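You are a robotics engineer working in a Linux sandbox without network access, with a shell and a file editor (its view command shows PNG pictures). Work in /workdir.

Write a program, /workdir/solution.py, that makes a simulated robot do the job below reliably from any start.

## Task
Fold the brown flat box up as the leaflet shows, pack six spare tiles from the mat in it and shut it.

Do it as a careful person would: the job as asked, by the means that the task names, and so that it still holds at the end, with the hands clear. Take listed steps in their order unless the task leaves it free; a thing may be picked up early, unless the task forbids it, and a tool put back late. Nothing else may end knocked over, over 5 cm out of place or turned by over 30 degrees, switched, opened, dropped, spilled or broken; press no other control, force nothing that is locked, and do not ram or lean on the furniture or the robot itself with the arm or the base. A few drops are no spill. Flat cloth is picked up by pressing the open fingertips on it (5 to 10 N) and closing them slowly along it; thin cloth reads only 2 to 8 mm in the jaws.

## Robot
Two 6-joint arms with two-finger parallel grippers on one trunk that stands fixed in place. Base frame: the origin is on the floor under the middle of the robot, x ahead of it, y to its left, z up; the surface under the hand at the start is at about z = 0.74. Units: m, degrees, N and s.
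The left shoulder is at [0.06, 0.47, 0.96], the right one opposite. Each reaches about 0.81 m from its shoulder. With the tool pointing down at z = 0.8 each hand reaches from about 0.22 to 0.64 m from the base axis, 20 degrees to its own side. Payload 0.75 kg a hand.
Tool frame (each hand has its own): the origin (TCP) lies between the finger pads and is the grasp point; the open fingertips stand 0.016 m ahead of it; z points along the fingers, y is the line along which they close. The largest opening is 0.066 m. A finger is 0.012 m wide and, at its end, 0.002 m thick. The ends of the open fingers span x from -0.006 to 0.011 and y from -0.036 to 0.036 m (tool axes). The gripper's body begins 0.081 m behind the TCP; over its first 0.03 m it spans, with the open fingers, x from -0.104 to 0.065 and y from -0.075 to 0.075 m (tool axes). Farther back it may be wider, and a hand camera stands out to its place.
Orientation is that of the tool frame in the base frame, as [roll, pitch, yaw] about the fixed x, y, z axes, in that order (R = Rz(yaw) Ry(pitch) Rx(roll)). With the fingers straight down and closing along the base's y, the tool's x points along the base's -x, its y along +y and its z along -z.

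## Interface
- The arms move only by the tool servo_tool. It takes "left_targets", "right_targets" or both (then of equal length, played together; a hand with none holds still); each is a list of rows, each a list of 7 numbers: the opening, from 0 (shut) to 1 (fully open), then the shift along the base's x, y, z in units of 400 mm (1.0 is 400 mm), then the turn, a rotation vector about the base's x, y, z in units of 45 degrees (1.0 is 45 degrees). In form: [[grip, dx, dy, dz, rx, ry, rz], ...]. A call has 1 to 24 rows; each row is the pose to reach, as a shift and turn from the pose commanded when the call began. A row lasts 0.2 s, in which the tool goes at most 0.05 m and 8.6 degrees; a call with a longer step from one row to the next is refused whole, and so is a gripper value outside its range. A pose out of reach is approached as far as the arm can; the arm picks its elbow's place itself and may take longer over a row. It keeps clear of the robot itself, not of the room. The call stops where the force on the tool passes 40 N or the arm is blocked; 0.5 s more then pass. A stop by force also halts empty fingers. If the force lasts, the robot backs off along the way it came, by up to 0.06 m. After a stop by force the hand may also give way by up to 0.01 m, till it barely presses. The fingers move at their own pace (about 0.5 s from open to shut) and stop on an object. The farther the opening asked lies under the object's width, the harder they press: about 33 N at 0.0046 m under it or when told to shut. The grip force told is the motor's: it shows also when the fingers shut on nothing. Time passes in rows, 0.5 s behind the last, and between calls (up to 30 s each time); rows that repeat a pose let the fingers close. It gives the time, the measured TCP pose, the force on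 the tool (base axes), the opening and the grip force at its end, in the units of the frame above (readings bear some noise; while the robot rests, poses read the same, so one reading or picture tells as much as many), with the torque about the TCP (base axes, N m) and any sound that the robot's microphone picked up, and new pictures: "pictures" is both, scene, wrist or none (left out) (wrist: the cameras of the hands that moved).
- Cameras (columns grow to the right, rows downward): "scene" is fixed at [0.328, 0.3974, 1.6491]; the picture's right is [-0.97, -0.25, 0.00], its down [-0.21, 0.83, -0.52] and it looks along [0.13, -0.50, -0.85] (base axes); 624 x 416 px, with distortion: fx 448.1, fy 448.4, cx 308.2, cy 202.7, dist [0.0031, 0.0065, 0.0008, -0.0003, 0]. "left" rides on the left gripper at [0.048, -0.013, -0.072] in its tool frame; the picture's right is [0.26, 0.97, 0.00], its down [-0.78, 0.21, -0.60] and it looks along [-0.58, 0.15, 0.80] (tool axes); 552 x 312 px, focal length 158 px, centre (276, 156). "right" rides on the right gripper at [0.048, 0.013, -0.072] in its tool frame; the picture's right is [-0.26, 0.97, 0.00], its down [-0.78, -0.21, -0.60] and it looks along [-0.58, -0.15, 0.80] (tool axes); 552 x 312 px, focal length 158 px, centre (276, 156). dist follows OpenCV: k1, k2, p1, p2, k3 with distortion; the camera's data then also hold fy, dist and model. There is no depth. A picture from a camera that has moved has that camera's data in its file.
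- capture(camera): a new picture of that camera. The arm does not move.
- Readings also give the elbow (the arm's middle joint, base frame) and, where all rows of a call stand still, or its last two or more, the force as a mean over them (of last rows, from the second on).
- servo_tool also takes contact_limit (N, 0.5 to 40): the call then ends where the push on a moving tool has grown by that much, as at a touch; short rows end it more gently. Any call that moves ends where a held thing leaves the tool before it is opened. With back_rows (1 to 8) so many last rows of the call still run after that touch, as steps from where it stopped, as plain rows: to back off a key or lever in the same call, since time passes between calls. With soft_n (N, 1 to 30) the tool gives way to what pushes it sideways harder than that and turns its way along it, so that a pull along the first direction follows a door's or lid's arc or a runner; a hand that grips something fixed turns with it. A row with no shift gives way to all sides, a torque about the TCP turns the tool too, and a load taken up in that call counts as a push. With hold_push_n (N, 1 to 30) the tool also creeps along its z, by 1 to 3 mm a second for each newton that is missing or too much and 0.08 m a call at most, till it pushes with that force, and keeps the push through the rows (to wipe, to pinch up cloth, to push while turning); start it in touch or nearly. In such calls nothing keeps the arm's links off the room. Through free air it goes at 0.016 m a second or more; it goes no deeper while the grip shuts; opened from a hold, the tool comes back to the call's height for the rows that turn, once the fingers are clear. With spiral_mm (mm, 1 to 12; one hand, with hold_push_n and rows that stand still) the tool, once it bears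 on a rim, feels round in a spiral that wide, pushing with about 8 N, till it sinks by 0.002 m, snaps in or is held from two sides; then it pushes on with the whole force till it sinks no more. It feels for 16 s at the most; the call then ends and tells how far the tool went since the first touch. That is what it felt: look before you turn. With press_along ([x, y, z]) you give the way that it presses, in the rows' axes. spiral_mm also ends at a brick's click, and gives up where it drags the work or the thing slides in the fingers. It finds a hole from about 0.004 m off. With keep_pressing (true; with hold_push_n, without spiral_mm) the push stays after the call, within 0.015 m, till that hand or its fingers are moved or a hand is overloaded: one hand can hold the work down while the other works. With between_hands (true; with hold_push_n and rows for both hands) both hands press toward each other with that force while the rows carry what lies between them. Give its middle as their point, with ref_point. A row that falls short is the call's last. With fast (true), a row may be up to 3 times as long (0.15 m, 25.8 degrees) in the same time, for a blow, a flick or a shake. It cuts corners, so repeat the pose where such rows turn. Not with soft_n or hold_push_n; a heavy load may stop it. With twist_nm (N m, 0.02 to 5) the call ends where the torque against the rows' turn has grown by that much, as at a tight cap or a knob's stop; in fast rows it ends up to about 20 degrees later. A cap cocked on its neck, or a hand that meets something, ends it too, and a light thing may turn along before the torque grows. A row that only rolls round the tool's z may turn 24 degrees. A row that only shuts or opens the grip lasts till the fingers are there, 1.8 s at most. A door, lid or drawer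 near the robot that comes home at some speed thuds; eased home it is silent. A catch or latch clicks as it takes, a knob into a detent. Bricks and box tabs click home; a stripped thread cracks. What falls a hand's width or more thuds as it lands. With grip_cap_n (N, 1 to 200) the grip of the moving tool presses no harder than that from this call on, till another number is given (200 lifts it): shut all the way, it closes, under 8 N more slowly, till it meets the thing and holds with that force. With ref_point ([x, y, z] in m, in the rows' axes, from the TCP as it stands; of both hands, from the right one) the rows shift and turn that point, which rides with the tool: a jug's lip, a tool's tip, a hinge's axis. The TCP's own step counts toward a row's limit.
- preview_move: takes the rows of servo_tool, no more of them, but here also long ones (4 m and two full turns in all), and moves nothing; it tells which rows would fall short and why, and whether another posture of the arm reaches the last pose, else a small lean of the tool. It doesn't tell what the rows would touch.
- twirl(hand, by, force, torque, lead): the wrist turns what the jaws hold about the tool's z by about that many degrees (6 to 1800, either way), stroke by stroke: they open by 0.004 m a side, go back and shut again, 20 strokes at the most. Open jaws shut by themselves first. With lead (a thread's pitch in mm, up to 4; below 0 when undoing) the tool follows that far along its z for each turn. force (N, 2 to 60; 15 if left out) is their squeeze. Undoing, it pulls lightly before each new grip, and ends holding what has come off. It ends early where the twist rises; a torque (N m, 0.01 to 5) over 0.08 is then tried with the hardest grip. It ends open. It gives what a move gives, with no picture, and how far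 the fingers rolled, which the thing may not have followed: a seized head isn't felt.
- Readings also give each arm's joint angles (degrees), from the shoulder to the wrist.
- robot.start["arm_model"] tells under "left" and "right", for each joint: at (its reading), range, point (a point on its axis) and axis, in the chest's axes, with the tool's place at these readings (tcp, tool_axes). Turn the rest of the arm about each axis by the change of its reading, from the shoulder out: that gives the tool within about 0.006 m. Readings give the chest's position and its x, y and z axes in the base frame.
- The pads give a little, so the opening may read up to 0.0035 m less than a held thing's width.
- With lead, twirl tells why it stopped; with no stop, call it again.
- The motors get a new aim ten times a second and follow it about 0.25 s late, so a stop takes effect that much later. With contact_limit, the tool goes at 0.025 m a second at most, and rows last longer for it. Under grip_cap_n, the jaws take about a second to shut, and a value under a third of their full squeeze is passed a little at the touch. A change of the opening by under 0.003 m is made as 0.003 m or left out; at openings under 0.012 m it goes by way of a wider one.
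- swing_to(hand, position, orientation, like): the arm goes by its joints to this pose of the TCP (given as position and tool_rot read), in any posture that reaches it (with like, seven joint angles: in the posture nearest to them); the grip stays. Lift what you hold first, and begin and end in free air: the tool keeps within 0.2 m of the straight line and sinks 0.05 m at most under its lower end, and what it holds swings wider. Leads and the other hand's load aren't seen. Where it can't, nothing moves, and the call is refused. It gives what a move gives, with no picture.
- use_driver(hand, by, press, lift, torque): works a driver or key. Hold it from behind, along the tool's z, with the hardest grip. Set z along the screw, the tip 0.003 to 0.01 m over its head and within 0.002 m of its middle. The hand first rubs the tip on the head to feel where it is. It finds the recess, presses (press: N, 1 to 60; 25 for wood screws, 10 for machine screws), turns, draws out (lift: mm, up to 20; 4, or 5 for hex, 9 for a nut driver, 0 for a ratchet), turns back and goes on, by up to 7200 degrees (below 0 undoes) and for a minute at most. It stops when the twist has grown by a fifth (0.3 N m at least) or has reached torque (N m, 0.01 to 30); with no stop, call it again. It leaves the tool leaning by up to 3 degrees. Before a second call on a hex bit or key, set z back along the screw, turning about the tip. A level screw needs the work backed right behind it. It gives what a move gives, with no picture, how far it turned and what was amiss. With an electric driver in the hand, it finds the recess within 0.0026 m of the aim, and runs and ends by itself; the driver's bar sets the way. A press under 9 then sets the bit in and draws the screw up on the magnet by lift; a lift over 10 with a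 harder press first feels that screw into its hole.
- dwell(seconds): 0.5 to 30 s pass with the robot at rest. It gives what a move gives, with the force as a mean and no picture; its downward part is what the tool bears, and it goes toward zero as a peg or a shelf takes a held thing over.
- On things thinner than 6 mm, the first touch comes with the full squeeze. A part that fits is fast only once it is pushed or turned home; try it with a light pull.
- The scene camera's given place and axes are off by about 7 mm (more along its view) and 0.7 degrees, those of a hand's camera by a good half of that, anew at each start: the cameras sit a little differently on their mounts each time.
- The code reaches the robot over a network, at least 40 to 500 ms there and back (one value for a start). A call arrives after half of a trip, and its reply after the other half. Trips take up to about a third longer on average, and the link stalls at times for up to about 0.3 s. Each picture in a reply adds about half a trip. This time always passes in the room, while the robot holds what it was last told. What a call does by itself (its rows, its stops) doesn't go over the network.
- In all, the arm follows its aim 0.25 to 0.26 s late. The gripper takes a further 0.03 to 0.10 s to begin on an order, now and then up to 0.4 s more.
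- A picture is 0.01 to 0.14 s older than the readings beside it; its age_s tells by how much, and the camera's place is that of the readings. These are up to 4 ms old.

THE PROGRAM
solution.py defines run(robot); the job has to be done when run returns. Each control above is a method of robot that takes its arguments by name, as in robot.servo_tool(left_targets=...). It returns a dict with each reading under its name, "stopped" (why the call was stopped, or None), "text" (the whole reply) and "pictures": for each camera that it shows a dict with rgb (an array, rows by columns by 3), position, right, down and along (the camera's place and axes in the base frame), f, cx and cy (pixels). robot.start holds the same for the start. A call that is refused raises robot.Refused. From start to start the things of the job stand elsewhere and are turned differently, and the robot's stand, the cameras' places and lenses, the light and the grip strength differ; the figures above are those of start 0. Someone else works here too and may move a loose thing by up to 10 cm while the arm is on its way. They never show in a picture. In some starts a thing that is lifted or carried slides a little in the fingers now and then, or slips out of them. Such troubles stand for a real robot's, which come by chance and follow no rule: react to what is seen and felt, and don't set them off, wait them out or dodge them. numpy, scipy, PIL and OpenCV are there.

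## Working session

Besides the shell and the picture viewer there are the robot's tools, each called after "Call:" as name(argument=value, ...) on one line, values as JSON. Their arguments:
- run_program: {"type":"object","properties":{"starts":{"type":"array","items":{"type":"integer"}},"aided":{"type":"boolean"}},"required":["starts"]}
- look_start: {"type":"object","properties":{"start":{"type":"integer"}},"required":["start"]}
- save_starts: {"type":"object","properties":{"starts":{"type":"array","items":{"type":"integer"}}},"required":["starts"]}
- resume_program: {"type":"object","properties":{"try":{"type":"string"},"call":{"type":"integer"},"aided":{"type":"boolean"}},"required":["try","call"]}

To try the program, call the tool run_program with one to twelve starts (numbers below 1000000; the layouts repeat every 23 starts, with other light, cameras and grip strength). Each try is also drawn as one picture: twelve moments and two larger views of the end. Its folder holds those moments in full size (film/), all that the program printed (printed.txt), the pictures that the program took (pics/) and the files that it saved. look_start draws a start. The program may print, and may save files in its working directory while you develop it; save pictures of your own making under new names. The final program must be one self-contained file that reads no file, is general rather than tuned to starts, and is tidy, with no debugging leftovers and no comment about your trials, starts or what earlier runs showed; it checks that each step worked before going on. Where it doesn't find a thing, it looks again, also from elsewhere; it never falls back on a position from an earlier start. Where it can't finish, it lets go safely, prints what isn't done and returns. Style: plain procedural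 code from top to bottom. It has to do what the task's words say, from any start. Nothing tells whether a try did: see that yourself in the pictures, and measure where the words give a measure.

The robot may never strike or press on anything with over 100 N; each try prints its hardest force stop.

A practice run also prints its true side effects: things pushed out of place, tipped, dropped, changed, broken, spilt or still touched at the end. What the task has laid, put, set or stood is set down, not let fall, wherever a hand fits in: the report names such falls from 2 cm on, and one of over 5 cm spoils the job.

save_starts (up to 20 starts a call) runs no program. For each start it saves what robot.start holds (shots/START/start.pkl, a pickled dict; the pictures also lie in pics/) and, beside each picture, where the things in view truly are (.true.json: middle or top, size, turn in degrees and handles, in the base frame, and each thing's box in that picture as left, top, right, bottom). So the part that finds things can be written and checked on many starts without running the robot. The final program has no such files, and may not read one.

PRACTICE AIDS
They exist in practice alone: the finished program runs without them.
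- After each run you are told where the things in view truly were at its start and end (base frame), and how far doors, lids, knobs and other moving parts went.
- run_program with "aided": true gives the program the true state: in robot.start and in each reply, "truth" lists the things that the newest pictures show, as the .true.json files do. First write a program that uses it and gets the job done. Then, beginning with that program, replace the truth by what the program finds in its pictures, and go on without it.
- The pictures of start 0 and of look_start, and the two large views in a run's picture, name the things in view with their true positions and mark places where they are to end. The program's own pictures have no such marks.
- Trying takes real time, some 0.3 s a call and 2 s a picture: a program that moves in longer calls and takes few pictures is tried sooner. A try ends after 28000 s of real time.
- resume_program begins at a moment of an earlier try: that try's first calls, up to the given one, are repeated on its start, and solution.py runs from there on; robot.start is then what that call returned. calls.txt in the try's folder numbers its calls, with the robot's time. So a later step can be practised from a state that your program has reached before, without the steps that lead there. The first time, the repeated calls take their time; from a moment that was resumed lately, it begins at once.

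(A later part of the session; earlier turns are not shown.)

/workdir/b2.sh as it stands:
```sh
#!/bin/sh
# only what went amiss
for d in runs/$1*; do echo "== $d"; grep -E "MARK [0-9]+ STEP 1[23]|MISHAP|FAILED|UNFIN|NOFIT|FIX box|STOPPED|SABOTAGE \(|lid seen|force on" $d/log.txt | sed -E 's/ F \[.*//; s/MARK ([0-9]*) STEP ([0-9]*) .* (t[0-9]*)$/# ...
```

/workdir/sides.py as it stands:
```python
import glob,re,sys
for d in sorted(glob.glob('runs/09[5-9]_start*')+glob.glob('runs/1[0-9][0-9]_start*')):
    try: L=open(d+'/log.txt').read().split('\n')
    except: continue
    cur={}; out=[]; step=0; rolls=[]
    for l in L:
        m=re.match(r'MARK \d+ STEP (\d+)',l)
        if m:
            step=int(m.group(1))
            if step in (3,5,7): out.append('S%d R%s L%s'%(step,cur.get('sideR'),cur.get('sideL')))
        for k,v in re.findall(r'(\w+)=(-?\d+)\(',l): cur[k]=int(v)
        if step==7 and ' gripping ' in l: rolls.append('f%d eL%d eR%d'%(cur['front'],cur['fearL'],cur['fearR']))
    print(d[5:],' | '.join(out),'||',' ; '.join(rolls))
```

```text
truly, at the start (base frame, m): brown flat box middle [0.328, -0.102, 0.741], turned -62.0 degrees; spare tile middle [0.367, 0.269, 0.757], turned 7.0 degrees; brown flat box inside top [0.33, -0.101, 0.743], turned -62.0 degrees; spare tile middle [0.283, 0.269, 0.757], turned 2.0 degrees; spare tile middle [0.366, 0.184, 0.757], turned -6.0 degrees; spare tile middle [0.283, 0.354, 0.757], turned -3.0 degrees; spare tile middle [0.282, 0.184, 0.757], turned 4.0 degrees; spare tile middle [0.367, 0.354, 0.757], turned -5.0 degrees; brown flat box left side middle [0.27, 0.007, 0.741], turned to 0.0 degrees (shut 90.0, open 0.0); brown flat box left back ear middle [0.354, 0.051, 0.741], turned to 0.0 degrees (shut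 90.0, open 0.0); brown flat box left front ear middle [0.184, -0.039, 0.741], turned to -0.0 degrees (shut 90.0, open 0.0); brown flat box back wall middle [0.413, -0.057, 0.741], turned to -0.0 degrees (shut 90.0, open 0.0); brown flat box left lid wing middle [0.442, 0.086, 0.741], turned to 0.0 degrees (shut 90.0, open 0.0); brown flat box front wall middle [0.243, -0.147, 0.741], turned to -0.0 degrees (shut 90.0, open 0.0); brown flat box wall top middle [0.221, -0.159, 0.741], turned to -0.0 degrees (shut 90.0, open 0.0); brown flat box lid middle [0.493, -0.015, 0.741], turned to 0.0 degrees (shut 90.0, open 0.0)
truly, at the end (base frame, m): brown flat box inside top [0.351, -0.166, 0.743], turned -142.0 degrees; brown flat box right lid wing middle [0.275, -0.228, 0.765], turned to 87.5 degrees (shut 90.0, open 0.0); brown flat box right side middle [0.27, -0.228, 0.763], turned to 89.7 degrees (shut 90.0, open 0.0); mat middle [0.325, 0.269, 0.744], turned 0.0 degrees; brown flat box back wall middle [0.396, -0.223, 0.763], turned to 90.0 degrees (shut 90.0, open 0.0); brown flat box lid middle [0.353, -0.169, 0.781], turned to 92.8 degrees (shut 90.0, open 0.0); brown flat box wall top middle [0.306, -0.109, 0.784], turned to 90.8 degrees (shut 90.0, open 0.0); brown flat box lid flap middle [0.311, -0.115, 0.761], turned to 87.4 degrees (shut 90.0, open 0.0); brown flat box inner wall middle [0.308, -0.112, 0.763], turned to 88.3 degrees (shut 90.0, open 0.0); brown flat box front wall middle [0.304, -0.106, 0.763], turned to 89.3 degrees (shut 90.0, open 0.0); orange work t-shirt middle [0.512, -0.668, 0.784], its own corners (two of the hem, then the upper outer ends) [[0.52, -0.762, 0.743], [0.494, -0.658, 0.742], [0.641, -0.749, 0.752], [0.453, -0.737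, 0.741]], the middle of its top edge [0.544, -0.558, 0.745], 12% lying open; brown flat box left side middle [0.43, -0.102, 0.763], turned to 89.4 degrees (shut 90.0, open 0.0)
truly, parts that move: brown flat box left side turns from 90 (shut) to 0 (open) degrees: 0 at the start, 0 to 139.2 on the way, 89.4 at the end; brown flat box left back ear turns from 90 (shut) to 0 (open) degrees: 0 at the start, -9.8 to 156.1 on the way, 89.5 at the end; brown flat box left front ear turns from 90 (shut) to 0 (open) degrees: -0 at the start, -9.8 to 156.4 on the way, 89.5 at the end; brown flat box back wall turns from 90 (shut) to 0 (open) degrees: -0 at the start, -0.6 to 90.6 on the way, 90 at the end; brown flat box left lid wing turns from 90 (shut) to 0 (open) degrees: 0 at the start, 0 to 119.8 on the way, 87.4 at the end; brown flat box front wall turns from 90 (shut) to 0 (open) degrees: -0 at the start, -2.6 to 91.7 on the way, 89.3 at the end; brown flat box wall top turns from 90 (shut) to 0 (open) degrees: -0 at the start, -0.1 to 107.6 on the way, 90.8 at the end; brown flat box lid turns from 90 (shut) to 0 (open) degrees: 0 at the start, 0 to 92.8 on the way, 92.8 at the end

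start 405: the program ran to its end; ended at 1755 s after 1020 calls; force stops 1, the hardest at 40 N; side effects: none; picture: runs/100_start405/film.png
truly, at the start (base frame, m): brown flat box middle [0.416, -0.17, 0.741], turned -175.0 degrees; spare tile middle [0.389, 0.31, 0.757], turned 162.0 degrees; brown flat box inside top [0.416, -0.172, 0.743], turned -175.0 degrees; spare tile middle [0.434, 0.126, 0.757], turned 165.0 degrees; spare tile middle [0.352, 0.144, 0.757], turned 163.0 degrees; spare tile middle [0.452, 0.209, 0.757], turned 170.0 degrees; spare tile middle [0.37, 0.227, 0.757], turned 175.0 degrees; spare tile middle [0.471, 0.292, 0.757], turned 172.0 degrees; mat middle [0.411, 0.218, 0.744], turned 168.0 degrees; brown flat box front wall middle [0.407, -0.075, 0.741], turned to -0.0 degrees (shut 90.0, open 0.0); brown flat box right front ear middle [0.285, -0.084, 0.741], turned to -0.0 degrees (shut 90.0, open 0.0); brown flat box wall top middle [0.405, -0.05, 0.741], turned to -0.0 degrees (shut 90.0, open 0.0); brown flat box inner wall middle [0.403, -0.026, 0.741], turned to 0.0 degrees (shut 90.0, open 0.0); brown flat box right side middle [0.293, -0.181, 0.741], turned to 0.0 degrees (shut 90.0, open 0.0); brown flat box left front ear middle [0.53, -0.062, 0.741], turned to -0.0 degrees (shut 90.0, open 0.0); brown flat box right back ear middle [0.302, -0.276, 0.741], turned to 0.0 degrees (shut 90.0, open 0.0)
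truly, at the end (base frame, m): brown flat box inside top [0.348, -0.159, 0.743], turned -140.0 degrees; brown flat box right lid wing middle [0.274, -0.223, 0.765], turned to 87.5 degrees (shut 90.0, open 0.0); brown flat box right side middle [0.268, -0.223, 0.763], turned to 89.5 degrees (shut 90.0, open 0.0); mat middle [0.411, 0.218, 0.744], turned 168.0 degrees; brown flat box back wall middle [0.394, -0.216, 0.763], turned to 88.9 degrees (shut 90.0, open 0.0); brown flat box lid middle [0.35, -0.163, 0.781], turned to 93.8 degrees (shut 90.0, open 0.0); brown flat box wall top middle [0.301, -0.103, 0.784], turned to 93.4 degrees (shut 90.0, open 0.0); brown flat box lid flap middle [0.306, -0.109, 0.761], turned to 86.0 degrees (shut 90.0, open 0.0); brown flat box inner wall middle [0.304, -0.106, 0.763], turned to 85.7 degrees (shut 90.0, open 0.0); brown flat box front wall middle [0.299, -0.101, 0.763], turned to 89.3 degrees (shut 90.0, open 0.0); brown flat box left side middle [0.425, -0.093, 0.763], turned to 89.5 degrees (shut 90.0, open 0.0)
truly, parts that move: brown flat box front wall turns from 90 (shut) to 0 (open) degrees: -0 at the start, -1.2 to 92 on the way, 89.3 at the end; brown flat box right front ear turns from 90 (shut) to 0 (open) degrees: -0 at the start, -13.4 to 158.2 on the way, 89.5 at the end; brown flat box wall top turns from 90 (shut) to 0 (open) degrees: -0 at the start, -0.2 to 105.9 on the way, 93.4 at the end; brown flat box inner wall turns from 90 (shut) to 0 (open) degrees: 0 at the start, -5.8 to 109.8 on the way, 85.7 at the end; brown flat box right side turns from 90 (shut) to 0 (open) degrees: 0 at the start, 0 to 140.9 on the way, 89.5 at the end; brown flat box left front ear turns from 90 (shut) to 0 (open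) degrees: -0 at the start, -13.2 to 157.6 on the way, 89.5 at the end; brown flat box right back ear turns from 90 (shut) to 0 (open) degrees: 0 at the start, -13.3 to 158.6 on the way, 89.5 at the end; brown flat box back wall turns from 90 (shut) to 0 (open) degrees: -0 at the start, -0.3 to 90.6 on the way, 88.9 at the end

start 406: the program ran to its end; ended at 1997 s after 1118 calls; force stops 0; side effects: none; picture: runs/100_start406/film.png
truly, at the start (base frame, m): brown flat box middle [0.339, -0.096, 0.741], turned -116.0 degrees; spare tile middle [0.462, 0.202, 0.757], turned 177.0 degrees; brown flat box inside top [0.34, -0.097, 0.743], turned -116.0 degrees; spare tile middle [0.371, 0.125, 0.757], turned 170.0 degrees; spare tile middle [0.469, 0.287, 0.757], turned 179.0 degrees; spare tile middle [0.454, 0.117, 0.757], turned 172.0 degrees; spare tile middle [0.386, 0.294, 0.757], turned 169.0 degrees; spare tile middle [0.378, 0.21, 0.757], turned -178.0 degrees; brown flat box left side middle [0.393, 0.015, 0.741], turned to 0.0 degrees (shut 90.0, open 0.0); brown flat box left front ear middle [0.305, 0.058, 0.741], turned to -0.0 degrees (shut 90.0, open 0.0); brown flat box front wall middle [0.253, -0.054, 0.741], turned to -0.0 degrees (shut 90.0, open 0.0); brown flat box wall top middle [0.23, -0.043, 0.741], turned to -0.0 degrees (shut 90.0, open 0.0); brown flat box left back ear middle [0.478, -0.028, 0.741], turned to 0.0 degrees (shut 90.0, open 0.0); brown flat box back wall middle [0.425, -0.138, 0.741], turned to -0.0 degrees (shut 90.0, open 0.0); brown flat box inner wall middle [0.209, -0.032, 0.741], turned to -0.0 degrees (shut 90.0, open 0.0); brown flat box right side middle [0.284, -0.207, 0.741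], turned to 0.0 degrees (shut 90.0, open 0.0)
truly, at the end (base frame, m): brown flat box inside top [0.339, -0.163, 0.743], turned -141.0 degrees; brown flat box right lid wing middle [0.264, -0.225, 0.765], turned to 87.5 degrees (shut 90.0, open 0.0); brown flat box right side middle [0.258, -0.225, 0.763], turned to 89.4 degrees (shut 90.0, open 0.0); mat middle [0.42, 0.206, 0.744], turned 175.0 degrees; brown flat box back wall middle [0.384, -0.22, 0.763], turned to 89.2 degrees (shut 90.0, open 0.0); brown flat box lid middle [0.341, -0.166, 0.781], turned to 93.6 degrees (shut 90.0, open 0.0); brown flat box wall top middle [0.293, -0.106, 0.784], turned to 92.5 degrees (shut 90.0, open 0.0); brown flat box lid flap middle [0.298, -0.112, 0.761], turned to 86.4 degrees (shut 90.0, open 0.0); brown flat box inner wall middle [0.296, -0.109, 0.763], turned to 86.5 degrees (shut 90.0, open 0.0); brown flat box front wall middle [0.291, -0.103, 0.763], turned to 89.3 degrees (shut 90.0, open 0.0); brown flat box left side middle [0.417, -0.098, 0.763], turned to 89.5 degrees (shut 90.0, open 0.0); orange work t-shirt middle [0.562, -0.719, 0.784], its own corners (two of the hem, then the upper outer ends) [[0.57, -0.812, 0.743], [0.544, -0.708, 0.742], [0.691, -0.799, 0.752], [0.503, -0.787, 0.741]], the middle of its top edge [0.594, -0.608, 0.745], 12% lying open
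truly, parts that move: brown flat box left side turns from 90 (shut) to 0 (open) degrees: 0 at the start, 0 to 139.2 on the way, 89.5 at the end; brown flat box left front ear turns from 90 (shut) to 0 (open) degrees: -0 at the start, -9.2 to 156.6 on the way, 89.5 at the end; brown flat box front wall turns from 90 (shut) to 0 (open) degrees: -0 at the start, -1.9 to 91.5 on the way, 89.3 at the end; brown flat box wall top turns from 90 (shut) to 0 (open) degrees: -0 at the start, -0.1 to 108.9 on the way, 92.5 at the end; brown flat box left back ear turns from 90 (shut) to 0 (open) degrees: 0 at the start, -9.2 to 155.3 on the way, 89.5 at the end; brown flat box back wall turns from 90 (shut) to 0 (open) degrees: -0 at the start, -0.7 to 90.6 on the way, 89.2 at the end; brown flat box inner wall turns from 90 (shut) to 0 (open) degrees: -0 at the start, -4.5 to 108.2 on the way, 86.5 at the end; brown flat box right side turns from 90 (shut) to 0 (open) degrees: 0 at the start, 0 to 142 on the way, 89.4 at the end

start 407: the program ran to its end; ended at 1849 s after 1138 calls; force stops 0; side effects: none; picture: runs/100_start407/film.png
truly, at the start (base frame, m): brown flat box middle [0.344, -0.164, 0.741], turned -86.0 degrees; spare tile middle [0.39, 0.254, 0.757], turned 122.0 degrees; brown flat box inside top [0.345, -0.164, 0.743], turned -86.0 degrees; spare tile middle [0.349, 0.142, 0.757], turned 112.0 degrees; spare tile middle [0.426, 0.178, 0.757], turned 117.0 degrees; spare tile middle [0.313, 0.217, 0.757], turned 110.0 degrees; spare tile middle [0.467, 0.29, 0.757], turned 109.0 degrees; spare tile middle [0.503, 0.214, 0.757], turned 119.0 degrees; mat middle [0.408, 0.216, 0.744], turned 115.0 degrees; brown flat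 box left front ear middle [0.238, -0.048, 0.741], turned to -0.0 degrees (shut 90.0, open 0.0); brown flat box left side middle [0.335, -0.041, 0.741], turned to 0.0 degrees (shut 90.0, open 0.0); brown flat box front wall middle [0.248, -0.171, 0.741], turned to -0.0 degrees (shut 90.0, open 0.0); brown flat box wall top middle [0.223, -0.172, 0.741], turned to -0.0 degrees (shut 90.0, open 0.0); brown flat box inner wall middle [0.199, -0.174, 0.741], turned to 0.0 degrees (shut 90.0, open 0.0); brown flat box left back ear middle [0.43, -0.035, 0.741], turned to 0.0 degrees (shut 90.0, open 0.0); brown flat box back wall middle [0.439, -0.158, 0.741], turned to -0.0 degrees (shut 90.0, open 0.0)
truly, at the end (base frame, m): brown flat box inside top [0.35, -0.167, 0.743], turned -140.0 degrees; brown flat box right back ear middle [0.335, -0.269, 0.763], turned to 89.6 degrees (shut 90.0, open 0.0); brown flat box right lid wing middle [0.276, -0.231, 0.765], turned to 87.5 degrees (shut 90.0, open 0.0); brown flat box right side middle [0.271, -0.231, 0.763], turned to 89.4 degrees (shut 90.0, open 0.0); mat middle [0.408, 0.216, 0.744], turned 115.0 degrees; brown flat box back wall middle [0.397, -0.222, 0.763], turned to 90.0 degrees (shut 90.0, open 0.0); brown flat box lid middle [0.352, -0.169, 0.781], turned to 92.7 degrees (shut 90.0, open 0.0); brown flat box wall top middle [0.303, -0.111, 0.785], turned to 88.1 degrees (shut 90.0, open 0.0); brown flat box lid flap middle [0.307, -0.117, 0.761], turned to 87.5 degrees (shut 90.0, open 0.0); brown flat box inner wall middle [0.305, -0.114, 0.764], turned to 90.9 degrees (shut 90.0, open 0.0); brown flat box front wall middle [0.301, -0.109, 0.763], turned to 89.3 degrees (shut 90.0, open 0.0); brown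 flat box left side middle [0.426, -0.1, 0.763], turned to 89.4 degrees (shut 90.0, open 0.0); orange work t-shirt middle [0.512, -0.719, 0.784], its own corners (two of the hem, then the upper outer ends) [[0.52, -0.812, 0.743], [0.494, -0.708, 0.742], [0.641, -0.799, 0.752], [0.453, -0.787, 0.741]], the middle of its top edge [0.544, -0.608, 0.745], 12% lying open
truly, parts that move: brown flat box left front ear turns from 90 (shut) to 0 (open) degrees: -0 at the start, -6.9 to 156.3 on the way, 89.5 at the end; brown flat box left side turns from 90 (shut) to 0 (open) degrees: 0 at the start, 0 to 139.5 on the way, 89.4 at the end; brown flat box front wall turns from 90 (shut) to 0 (open) degrees: -0 at the start, -1.7 to 90.5 on the way, 89.3 at the end; brown flat box wall top turns from 90 (shut) to 0 (open) degrees: -0 at the start, -0.1 to 108.7 on the way, 88.1 at the end; brown flat box inner wall turns from 90 (shut) to 0 (open) degrees: 0 at the start, -3.9 to 123 on the way, 90.9 at the end; brown flat box left back ear turns from 90 (shut) to 0 (open) degrees: 0 at the start, -6.9 to 156.3 on the way, 89.6 at the end; brown flat box back wall turns from 90 (shut) to 0 (open) degrees: -0 at the start, -1.3 to 90.6 on the way, 90 at the end; brown flat box right side turns from 90 (shut) to 0 (open) degrees: 0 at the start, 0 to 143.6 on the way, 89.4 at the end

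start 408: the program ran to its end; ended at 1922 s after 1113 calls; force stops 0; side effects: none; picture: runs/100_start408/film.png
truly, at the start (base frame, m): brown flat box middle [0.373, -0.13, 0.741], turned -95.0 degrees; spare tile middle [0.373, 0.157, 0.757], turned 130.0 degrees; brown flat box inside top [0.375, -0.13, 0.743], turned -95.0 degrees; spare tile middle [0.493, 0.158, 0.757], turned 137.0 degrees; spare tile middle [0.553, 0.219, 0.757], turned 139.0 degrees; spare tile middle [0.433, 0.098, 0.757], turned 132.0 degrees; spare tile middle [0.433, 0.218, 0.757], turned 142.0 degrees; spare tile middle [0.493, 0.278, 0.757], turned 129.0 degrees; mat middle [0.463, 0.188, 0.744], turned 135.0 degrees; brown flat box front wall middle [0.278, -0.122, 0.741], turned to -0.0 degrees (shut 90.0, open 0.0); brown flat box wall top middle [0.253, -0.12, 0.741], turned to -0.0 degrees (shut 90.0, open 0.0); brown flat box left front ear middle [0.286, 0.0, 0.741], turned to -0.0 degrees (shut 90.0, open 0.0); brown flat box inner wall middle [0.228, -0.118, 0.741], turned to 0.0 degrees (shut 90.0, open 0.0); brown flat box left side middle [0.383, -0.007, 0.741], turned to 0.0 degrees (shut 90.0, open 0.0); brown flat box right front ear middle [0.265, -0.245, 0.741], turned to -0.0 degrees (shut 90.0, open 0.0); brown flat box back wall middle [0.468, -0.138, 0.741], turned to -0.0 degrees (shut 90.0, open 0.0)
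truly, at the end (base frame, m): brown flat box inside top [0.352, -0.162, 0.743], turned -140.0 degrees; brown flat box right lid wing middle [0.278, -0.226, 0.765], turned to 87.5 degrees (shut 90.0, open 0.0); brown flat box right side middle [0.273, -0.226, 0.763], turned to 89.8 degrees (shut 90.0, open 0.0); brown flat box back wall middle [0.398, -0.218, 0.763], turned to 90.0 degrees (shut 90.0, open 0.0); mat middle [0.461, 0.191, 0.744], turned 136.0 degrees; brown flat box lid middle [0.354, -0.165, 0.781], turned to 92.7 degrees (shut 90.0, open 0.0); brown flat box wall top middle [0.305, -0.106, 0.784], turned to 92.2 degrees (shut 90.0, open 0.0); brown flat box lid flap middle [0.31, -0.112, 0.761], turned to 87.4 degrees (shut 90.0, open 0.0); brown flat box inner wall middle [0.308, -0.109, 0.763], turned to 86.9 degrees (shut 90.0, open 0.0); brown flat box front wall middle [0.303, -0.104, 0.763], turned to 89.3 degrees (shut 90.0, open 0.0); brown flat box left side middle [0.429, -0.096, 0.763], turned to 89.4 degrees (shut 90.0, open 0.0); orange work t-shirt middle [0.562, -0.718, 0.784], its own corners (two of the hem, then the upper outer ends) [[0.57, -0.812, 0.743], [0.544, -0.708, 0.742], [0.691, -0.799, 0.752], [0.503, -0.787, 0.741]], the middle of its top edge [0.594, -0.608, 0.745], 12% lying open
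truly, parts that move: brown flat box front wall turns from 90 (shut) to 0 (open) degrees: -0 at the start, -1.4 to 91.8 on the way, 89.3 at the end; brown flat box wall top turns from 90 (shut) to 0 (open) degrees: -0 at the start, -0.1 to 105.7 on the way, 92.2 at the end; brown flat box left front ear turns from 90 (shut) to 0 (open) degrees: -0 at the start, -12.3 to 157.6 on the way, 89.5 at the end; brown flat box inner wall turns from 90 (shut) to 0 (open) degrees: 0 at the start, -4.9 to 106.9 on the way, 86.9 at the end; brown flat box left side turns from 90 (shut) to 0 (open) degrees: 0 at the start, 0 to 140.3 on the way, 89.4 at the end; brown flat box right front ear turns from 90 (shut) to 0 (open) degrees: -0 at the start, -17.2 to 158.4 on the way, 89.5 at the end; brown flat box back wall turns from 90 (shut) to 0 (open) degrees: -0 at the start, -0.6 to 90.6 on the way, 90 at the end; brown flat box right side turns from 90 (shut) to 0 (open) degrees: 0 at the start, 0 to 142.6 on the way, 89.8 at the end

start 409: the program ran to its end; ended at 1763 s after 1163 calls; force stops 0; side effects: none; picture: runs/100_start409/film.png
truly, at the start (base frame, m): brown flat box middle [0.379, -0.144, 0.741], turned -96.0 degrees; spare tile middle [0.334, 0.159, 0.757], turned 7.0 degrees; brown flat box inside top [0.381, -0.144, 0.743], turned -96.0 degrees; spare tile middle [0.409, 0.333, 0.757], turned -2.0 degrees; spare tile middle [0.414, 0.248, 0.757], turned 10.0 degrees; spare tile middle [0.418, 0.163, 0.757], turned -3.0 degrees; spare tile middle [0.33, 0.244, 0.757], turned 5.0 degrees; spare tile middle [0.325, 0.329, 0.757], turned 0.0 degrees; brown flat box left side middle [0.391, -0.021, 0.741], turned to 0.0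 degrees (shut 90.0, open 0.0); brown flat box left front ear middle [0.293, -0.012, 0.741], turned to -0.0 degrees (shut 90.0, open 0.0); brown flat box front wall middle [0.284, -0.134, 0.741], turned to -0.0 degrees (shut 90.0, open 0.0); brown flat box left back ear middle [0.485, -0.03, 0.741], turned to 0.0 degrees (shut 90.0, open 0.0); brown flat box wall top middle [0.259, -0.132, 0.741], turned to -0.0 degrees (shut 90.0, open 0.0); brown flat box inner wall middle [0.235, -0.13, 0.741], turned to 0.0 degrees (shut 90.0, open 0.0); brown flat box back wall middle [0.474, -0.153, 0.741], turned to -0.0 degrees (shut 90.0, open 0.0); mat middle [0.372, 0.246, 0.744], turned 3.0 degrees
truly, at the end (base frame, m): brown flat box inside top [0.357, -0.161, 0.743], turned -142.0 degrees; mat middle [0.372, 0.246, 0.744], turned 3.0 degrees; brown flat box right lid wing middle [0.28, -0.222, 0.765], turned to 87.4 degrees (shut 90.0, open 0.0); brown flat box right side middle [0.275, -0.222, 0.763], turned to 89.4 degrees (shut 90.0, open 0.0); brown flat box back wall middle [0.401, -0.219, 0.763], turned to 90.0 degrees (shut 90.0, open 0.0); brown flat box lid middle [0.359, -0.164, 0.781], turned to 92.8 degrees (shut 90.0, open 0.0); brown flat box wall top middle [0.312, -0.104, 0.784], turned to 91.5 degrees (shut 90.0, open 0.0); brown flat box lid flap middle [0.317, -0.11, 0.761], turned to 87.4 degrees (shut 90.0, open 0.0); brown flat box inner wall middle [0.314, -0.107, 0.763], turned to 87.6 degrees (shut 90.0, open 0.0); brown flat box front wall middle [0.31, -0.101, 0.763], turned to 89.3 degrees (shut 90.0, open 0.0); brown flat box left side middle [0.436, -0.098, 0.763], turned to 89.4 degrees (shut 90.0, open 0.0); orange work t-shirt middle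 [0.562, -0.719, 0.784], its own corners (two of the hem, then the upper outer ends) [[0.57, -0.812, 0.743], [0.544, -0.708, 0.742], [0.691, -0.799, 0.752], [0.503, -0.787, 0.741]], the middle of its top edge [0.594, -0.608, 0.745], 12% lying open
truly, parts that move: brown flat box left side turns from 90 (shut) to 0 (open) degrees: 0 at the start, 0 to 140.4 on the way, 89.4 at the end; brown flat box left front ear turns from 90 (shut) to 0 (open) degrees: -0 at the start, -8.5 to 156.3 on the way, 89.5 at the end; brown flat box front wall turns from 90 (shut) to 0 (open) degrees: -0 at the start, -1.4 to 92.1 on the way, 89.3 at the end; brown flat box left back ear turns from 90 (shut) to 0 (open) degrees: 0 at the start, -8.8 to 155.2 on the way, 89.5 at the end; brown flat box wall top turns from 90 (shut) to 0 (open) degrees: -0 at the start, -0.2 to 111.2 on the way, 91.5 at the end; brown flat box inner wall turns from 90 (shut) to 0 (open) degrees: 0 at the start, -6 to 109 on the way, 87.6 at the end; brown flat box back wall turns from 90 (shut) to 0 (open) degrees: -0 at the start, -0.5 to 90.6 on the way, 90 at the end; brown flat box right side turns from 90 (shut) to 0 (open) degrees: 0 at the start, 0 to 140.8 on the way, 89.4 at the end
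```

```bash
cd /workdir && python3 sides.py | grep ^100; ./b2.sh 100; for d in runs/100_*; do echo $d $(grep -c " slot " $d/log.txt) $(grep " slot " $d/log.txt | tail -1 | cut -c1-260); done
```

```text
100_start113 S3 R81 L81 | S5 R82 L81 | S7 R82 L81 || f88 eL89 eR89 ; f89 eL90 eR90
100_start220 S3 R81 L81 | S5 R82 L81 | S7 R82 L81 || f84 eL94 eR103
100_start400 S3 R80 L82 | S5 R80 L83 | S7 R80 L83 || f83 eL89 eR89
100_start401 S3 R83 L80 | S5 R83 L80 | S7 R83 L80 || f82 eL93 eR89
100_start402 S3 R81 L83 | S5 R82 L83 | S7 R82 L80 || f82 eL89 eR89
100_start403 S3 R82 L82 | S5 R82 L82 | S7 R82 L82 || f86 eL92 eR92
100_start404 S3 R81 L82 | S5 R82 L82 | S7 R82 L82 || f85 eL89 eR94
100_start405 S3 R81 L82 | S5 R82 L82 | S7 R82 L82 || f84 eL94 eR102
100_start406 S3 R83 L79 | S5 R84 L80 | S7 R84 L80 || f84 eL99 eR89
100_start407 S3 R83 L82 | S5 R84 L82 | S7 R84 L82 || f84 eL91 eR89 ; f80 eL86 eR83
100_start408 S3 R82 L82 | S5 R82 L83 | S7 R82 L83 || f83 eL90 eR100
100_start409 S3 R79 L82 | S5 R79 L82 | S7 R79 L82 || f82 eL93 eR109
== runs/100_start113
MISHAP 458 (right hand):  40 N|#12@727|#13@969|1094 t1685 lid seen 90 87|1101 t1705 lid seen 90 85|
== runs/100_start220
#12@717|#13@995|1129 t1758 lid seen 90 88|1137 t1778 lid seen 91 86|
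== runs/100_start400
#12@678|#13@942|1068 t1916 lid seen 90 89|1075 t1937 lid seen 90 86|
== runs/100_start401
#12@758|#13@1026|1150 t2178 lid seen 90 85|1157 t2200 lid seen 90 86|
== runs/100_start402
#12@679|#13@939|FIX box 989 [-8.3  2.2] 6.0589309385356955 (38, 0.6939936575724)|FIX box 994 [-7.5  3.5] 6.1844625505652004 (58, 0.698334464954362)|1073 t2110 lid seen 90 89|1078 t2131 lid seen 90 86|
== runs/100_start403
MISHAP 510 out of reach|#12@655|#13@910|1031 t1556 lid seen 90 88|1038 t1576 lid seen 90 88|
== runs/100_start404
#12@730|#13@969|1092 t1864 lid seen 91 86|1099 t1885 lid seen 91 86|
== runs/100_start405
STOPPED 590|#12@617|#13@890|1009 t1726 lid seen 90 89|1015 t1745 lid seen 90 89|
== runs/100_start406
#12@703|#13@985|1107 t1966 lid seen 90 88|1113 t1987 lid seen 91 87|
== runs/100_start407
#12@740|#13@1002|1127 t1819 lid seen 90 87|1135 t1841 lid seen 90 86|
== runs/100_start408
#12@710|#13@974|1100 t1890 lid seen 90 89|1108 t1912 lid seen 92 86|
== runs/100_start409
#12@648|#13@1028|1151 t1735 lid seen 90 88|1158 t1754 lid seen 90 86|
runs/100_start113 7 969 slot 6 seen [(0, -20), (57, -19), (1, 39), (-57, 38), (56, 39), (-59, -19)] true [(61, 41, 12, 0), (-47, 40, 12, 0), (7, 42, 12, 0), (63, -18, 12, 0), (7, -19, 12, 0), (-51, -18, 12, 0)]
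runs/100_start220 7 995 slot 6 seen [(59, -19), (58, 39), (3, -20), (3, 39), (-56, 37), (-55, -21)] true [(57, 40, 12, 0), (-54, 40, 12, 0), (2, 42, 12, 0), (59, -17, 12, 0), (2, -17, 12, 0), (-54, -17, 12, 0)]
runs/100_start400 7 942 slot 6 seen [(58, -19), (56, 38), (2, -18), (-54, 39), (2, 41), (-54, -19)] true [(53, 42, 12, 0), (-56, 41, 12, 0), (0, 44, 12, 0), (56, -15, 12, 0), (-1, -15, 12, 0), (-56, -15, 12, 0)]
runs/100_start401 7 1026 slot 6 seen [(1, -21), (58, -21), (55, 40), (1, 40), (-54, 41), (-58, -21)] true [(68, 35, 12, 0), (-39, 34, 12, 0), (14, 35, 12, 0), (71, -26, 12, 0), (14, -25, 12, 0), (-43, -26, 12, 0)]
runs/100_start402 7 939 slot 6 seen [(60, -20), (55, 38), (2, -22), (1, 40), (-55, 39), (-55, -20)] true [(57, 42, 12, 0), (-52, 43, 12, 0), (3, 46, 12, 0), (61, -15, 12, 0), (4, -17, 12, 0), (-52, -15, 12, 0)]
runs/100_start403 7 910 slot 6 seen [(55, 37), (58, -23), (1, 38), (-53, 38), (0, -21), (-53, -21)] true [(57, 39, 12, 0), (-51, 40, 12, 0), (2, 40, 12, 0), (58, -20, 12, 0), (0, -18, 12, 0), (-50, -18, 12, 0)]
runs/100_start404 7 969 slot 6 seen [(55, 38), (0, -22), (56, -22), (0, 40), (-58, 38), (-60, -20)] true [(57, 41, 12, 0), (-52, 43, 12, 0), (3, 44, 12, 0), (58, -18, 12, 0), (3, -17, 12, 0), (-55, -16, 12, 0)]
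runs/100_start405 8 890 slot 6 seen [(54, 39), (57, -23), (-3, 39), (-1, -23), (-55, 36), (-56, -20)] true [(51, 40, 12, 0), (-55, 37, 12, 0), (-5, 40, 12, 0), (55, -21, 12, 0), (-3, -21, 12, 0), (-58, -19, 12, 0)]
runs/100_start406 7 985 slot 6 seen [(57, 37), (57, -19), (2, -21), (1, 39), (-54, 40), (-55, -20)] true [(60, 36, 12, 0), (-48, 38, 12, 0), (6, 38, 12, 0), (62, -20, 12, 0), (7, -22, 12, 0), (-49, -22, 12, 0)]
runs/100_start407 7 1002 slot 6 seen [(60, -20), (-54, 39), (56, 39), (1, -19), (3, 43), (-51, -18)] true [(53, 41, 12, 0), (-55, 40, 12, 0), (3, 45, 12, 0), (58, -17, 12, 0), (0, -16, 12, 0), (-55, -17, 12, 0)]
runs/100_start408 7 974 slot 6 seen [(55, 39), (2, -19), (-54, 39), (58, -17), (3, 40), (-55, -18)] true [(50, 39, 12, 0), (-58, 36, 12, 0), (-2, 39, 12, 0), (55, -18, 12, 0), (-2, -20, 12, 0), (-58, -22, 12, 0)]
runs/100_start409 12 1028 slot 6 seen [(56, 37), (1, -22), (2, 38), (-55, 39), (55, -21), (-56, -20)] true [(54, 43, 12, 0), (-55, 45, 12, 0), (0, 44, 12, 0), (55, -15, 12, 0), (0, -15, 12, 0), (-56, -16, 12, 0)]
```

```bash
cd /workdir && for s in 113 407; do echo == $s; sed -n '/STEP 7/,/STEP 9/p' runs/100_start$s/log.txt | grep -v "^   miss" | grep -v " lean F" | cut -c1-220; done; echo == 403; grep -B8 -A6 "MISHAP" runs/100_start403/log.txt | cut -c1-330
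```

```text
== 113
MARK 383 STEP 7 rolling the front wall over t617
391 t632 moved F [ 0  0 -3] gap 62.4/0 tip [104  -3  70] fearR=82(79) front=23(45) inner=1(10) rim=57(58) box[-6 -4]-1 t0
436 t674 gripping F [ 0 10  4] gap 28.9/8 tip [-49 -69  33] fearL=89(79) rim=98(58) inner=12(10) fearR=89(79) box[-6 -1]+0 t0
444 t686 down F [0 0 6] gap 55.4/0 tip [ 57 -63  33] fearR=90(100) fearL=90(100) rim=99(87) front=87(87) inner=15(23) sideR=91(91) box[-4 -1]-1 t0
446 t688 down F [0 2 5] gap 47.2/0 tip [ 57 -63  24] inner=29(23) box[-5 -2]-1 t0
  call 447 stopped in row 2 (left hand): the held thing left the tool; the commanded pose is now the measured one
449 t691 down F [1 2 4] gap 37.4/2 tip [ 56 -64  12] inner=44(23) box[-6  0]-5 t0
451 t692 down F [ 4  3 12] gap 35.1/3 tip [ 55 -65   4] inner=48(23) box[-6  0]-5 t0
453 t695 squeezed F [ 4 10 16] gap 24.6/22 tip [ 54 -71   4] rim=93(87) inner=66(23) box[-7  0]-6 t0
  call 458 stopped in row 9 (right hand): the force on the tool passed its limit at 40 N (the readings are from after the stop); the commanded pose is now the measured one
MISHAP 458 a move was cut short: stopped in row 9 (right hand): the force on the tool passed its limit at 40 N (the readings are from after the stop); the commanded pose is now the measured one
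   FIX 470 rim 78 86
   FIX 470 inner 101 23
   FIX 471 rim 78 86
   FIX 471 inner 101 23
   FIX 476 sideL 88 78
   FIX 484 sideL 88 79
  call 510 heard: click, click
512 t772 gripping F [ 0 13  1] gap 20.7/3 tip [-48 -70  28]  box[-1  0]+0 t0
   FIX 516 rim 81 89
   FIX 516 inner 98 15
519 t783 down F [-1 -1  1] gap 55.0/0 tip [ 56 -59  33] rim=81(89) front=89(91) inner=98(15) sideR=89(91) sideL=89(91) box[-2  0]-1 t0
521 t784 down F [3 1 2] gap 47.2/0 tip [ 59 -60  21]  box[-2  0]+0 t0
523 t785 down F [3 2 1] gap 37.4/0 tip [ 59 -64  11]  box[-2  0]+0 t0
525 t786 down F [ 4  2 13] gap 34.7/2 tip [ 57 -66   3]  box[-1  0]-1 t0
527 t789 squeezed F [ 6  8 14] gap 8.6/26 tip [ 54 -73   3]  box[0 2]-1 t0
MARK 534 STEP 8 seating the tabs t800
538 t804 above rim F [ 0  1 -3] gap 65.9/0 tip [  7 -67  85] rim=81(78) inner=98(102) front=89(88) box[-4 -2]-1 t0
542 t810 pressed F [ 3  2 24] gap 65.1/0 tip [  1 -67  47] rim=90(78) inner=89(102) box[-4 -2]-1 t0
543 t811 let go F [ 0  0 -2] gap 65.9/0 tip [  0 -69  83]  box[-4 -2]+0 t0
MARK 543 STEP 9 raising the right wing t811
== 407
MARK 385 STEP 7 rolling the front wall over t648
393 t663 moved F [ 0  0 -3] gap 61.9/0 tip [106  -2  70] sideR=84(80) front=27(45) inner=1(10) rim=58(58) box[ 0 -4]+0 t0
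433 t704 gripping F [-2  6  5] gap 26.9/8 tip [-50 -68  35] fearL=91(79) rim=96(58) inner=9(10) front=84(45) fearR=89(84) box[2 1]+0 t0
  call 440 stopped in row 5 (left hand): the held thing left the tool; the commanded pose is now the measured one
442 t719 down F [-1 -1  4] gap 54.9/1 tip [ 56 -63  33] fearR=89(100) fearL=89(100) rim=98(84) front=87(83) inner=18(20) sideR=90(91) sideL=90(91) box[ 2 -2]-2 t0
444 t720 down F [2 0 7] gap 47.6/0 tip [ 56 -64  26] inner=26(20) box[ 0 -1]-4 t0
446 t722 down F [0 0 6] gap 37.8/5 tip [ 56 -65  15] inner=38(20) box[-1  0]-5 t0
448 t723 down F [ 5  3 13] gap 39.2/21 tip [ 57 -64   4] rim=85(84) front=86(83) inner=49(20) box[-3 -2]-6 t0
450 t726 squeezed F [ 9 14 19] gap 38.8/20 tip [ 55 -67   4]  box[-3  0]-7 t0
456 t737 rocked F [-7 -3 13] gap 36.0/22 tip [ 55 -77   3] inner=58(20) box[-4 15]-2 t0
458 t742 rocked F [-7 -5 13] gap 33.9/23 tip [ 55 -78   3] inner=72(20) rim=70(84) box[-4 15]-2 t0
460 t746 rocked F [-6 -4 14] gap 31.5/22 tip [ 55 -79   3] inner=89(20) rim=56(84) box[-4 15]-2 t0
462 t750 rocked F [-6 -4 13] gap 29.4/23 tip [ 56 -79   3] inner=102(20) rim=46(84) box[-5 14]-2 t0
464 t754 rocked F [-6 -5 10] gap 27.6/24 tip [ 56 -79   3] inner=108(20) rim=42(84) box[-5 13]-2 t0
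466 t758 rocked F [-6 -4 10] gap 26.2/20 tip [ 56 -79   3] inner=116(20) rim=35(84) box[-5 12]-2 t0
513 t810 gripping F [-4 -2 16] gap 19.9/0 tip [-51 -75  50] front=80(45) box[ 2 -1]+1 t0
519 t821 down F [0 0 2] gap 55.3/0 tip [ 56 -72  34] fearR=89(100) fearL=89(100) rim=52(86) front=82(73) inner=74(25) sideR=86(91) sideL=86(91) box[0 5]+0 t0
521 t822 down F [-1 -1  2] gap 47.3/0 tip [ 56 -67  24] rim=58(86) box[-1  6]+0 t0
  call 522 stopped in row 2 (right hand): the held thing left the tool; the commanded pose is now the measured one
524 t826 down F [ 0 -2  3] gap 36.0/2 tip [ 55 -66  13] rim=61(86) inner=81(25) box[0 8]+2 t0
526 t828 down F [ 3  0 15] gap 33.6/1 tip [ 55 -67   5]  box[1 9]+3 t0
528 t831 squeezed F [ 4  8 13] gap 30.4/20 tip [ 53 -71   4] rim=56(86) inner=93(25) box[ 0 12]+2 t0
534 t843 rocked F [-7 -4 12] gap 28.0/21 tip [ 54 -79   4] inner=110(25) front=89(73) rim=41(86) sideR=86(91) sideL=86(91) box[-3 18]+2 t0
536 t847 rocked F [-7 -4 12] gap 26.6/23 tip [ 55 -78   3] inner=116(25) rim=35(86) box[-3 16]+1 t0
538 t851 rocked F [-6 -3 13] gap 25.9/21 tip [ 55 -78   3] inner=120(25) rim=31(86) box[-3 14]+0 t0
540 t856 rocked F [-7 -4 10] gap 25.5/20 tip [ 55 -78   3] inner=123(25) rim=29(86) box[-4 13]+0 t0
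  call 541 stopped in row 14 (right hand): the held thing left the tool; the commanded pose is now the measured one
543 t862 rocked F [-2 -4 14] gap 9.1/25 tip [ 56 -81   3] inner=108(25) rim=72(86) box[-2  8]+0 t0
MARK 545 STEP 8 seating the tabs t865
549 t871 above rim F [-3 -1 -3] gap 66.1/0 tip [  4 -67  83] rim=72(78) inner=106(103) front=90(88) fearR=90(90) fearL=90(90) box[1 0]+0 t0
  call 552 heard: click, click
552 t876 pressed F [-4 -1 21] gap 66.1/0 tip [  0 -69  46] rim=86(78) inner=93(103) box[1 0]+0 t0
553 t877 let go F [ 0  0 -2] gap 66.1/0 tip [  1 -69  82]  box[ 0 -2]+0 t0
MARK 553 STEP 9 raising the right wing t877
== 403
496 t745 tipped F [ 9  0 21] gap 51.0/12 tip [103 187   7] wingR=20(10) box[ 0 -1]+0 t0
497 t746 tipped F [10 -1 21] gap 50.4/12 tip [102 187   9] wingR=26(10) box[ 0 -1]+0 t0
498 t748 tipped F [11 -1 26] gap 49.7/13 tip [101 187  11] wingR=32(10) box[ 0 -1]+0 t0
499 t750 lean F [10  0 23] gap 47.6/8 tip [ 98 187  14] wingR=45(10) box[ 0 -1]+0 t0
500 t751 lean F [11 -1 25] gap 45.0/7 tip [ 95 187  17] wingR=59(10) box[ 0 -1]+0 t0
501 t753 lean F [13 -2 26] gap 41.9/10 tip [ 92 187  19] wingR=71(10) box[ 0 -1]+0 t0
502 t754 lean F [13 -1 28] gap 41.9/9 tip [ 92 187  19]  box[ 0 -1]+0 t0
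  call 510 right hand out of reach, approached as far as the arm can: row 6 (row 6: the arm would meet the robot's body; short by 0.008 m and 0.0 degrees)
MISHAP 510 a move was cut short: out of reach
  call 512 right hand out of reach, approached as far as the arm can: row 1 (row 1: the arm would meet the robot's body; short by 0.007 m and 1.0 degrees)
529 t798 moved F [ 1  1 -3] gap 61.6/0 tip [106   0  71] wingR=36(32) box[-6 -4]+0 t0
536 t813 measured wingR 33 (1 looks) F [ 0 -1 -3] gap 65.5/0 tip [155  66  70]  box[-3  0]+1 t0
542 t822 shut F [ 2  0 15] gap 45.0/4 tip [ 99 184   2] wingR=42(33) box[-2  0]+0 t0
543 t824 lean F [ 3 -1 15] gap 35.6/2 tip [ 95 184   5] wingR=69(33) box[-2  0]+0 t0
544 t825 lean F [ 8 -2 23] gap 29.4/0 tip [ 92 184   8] wingR=87(33) box[-2  0]+0 t0
```

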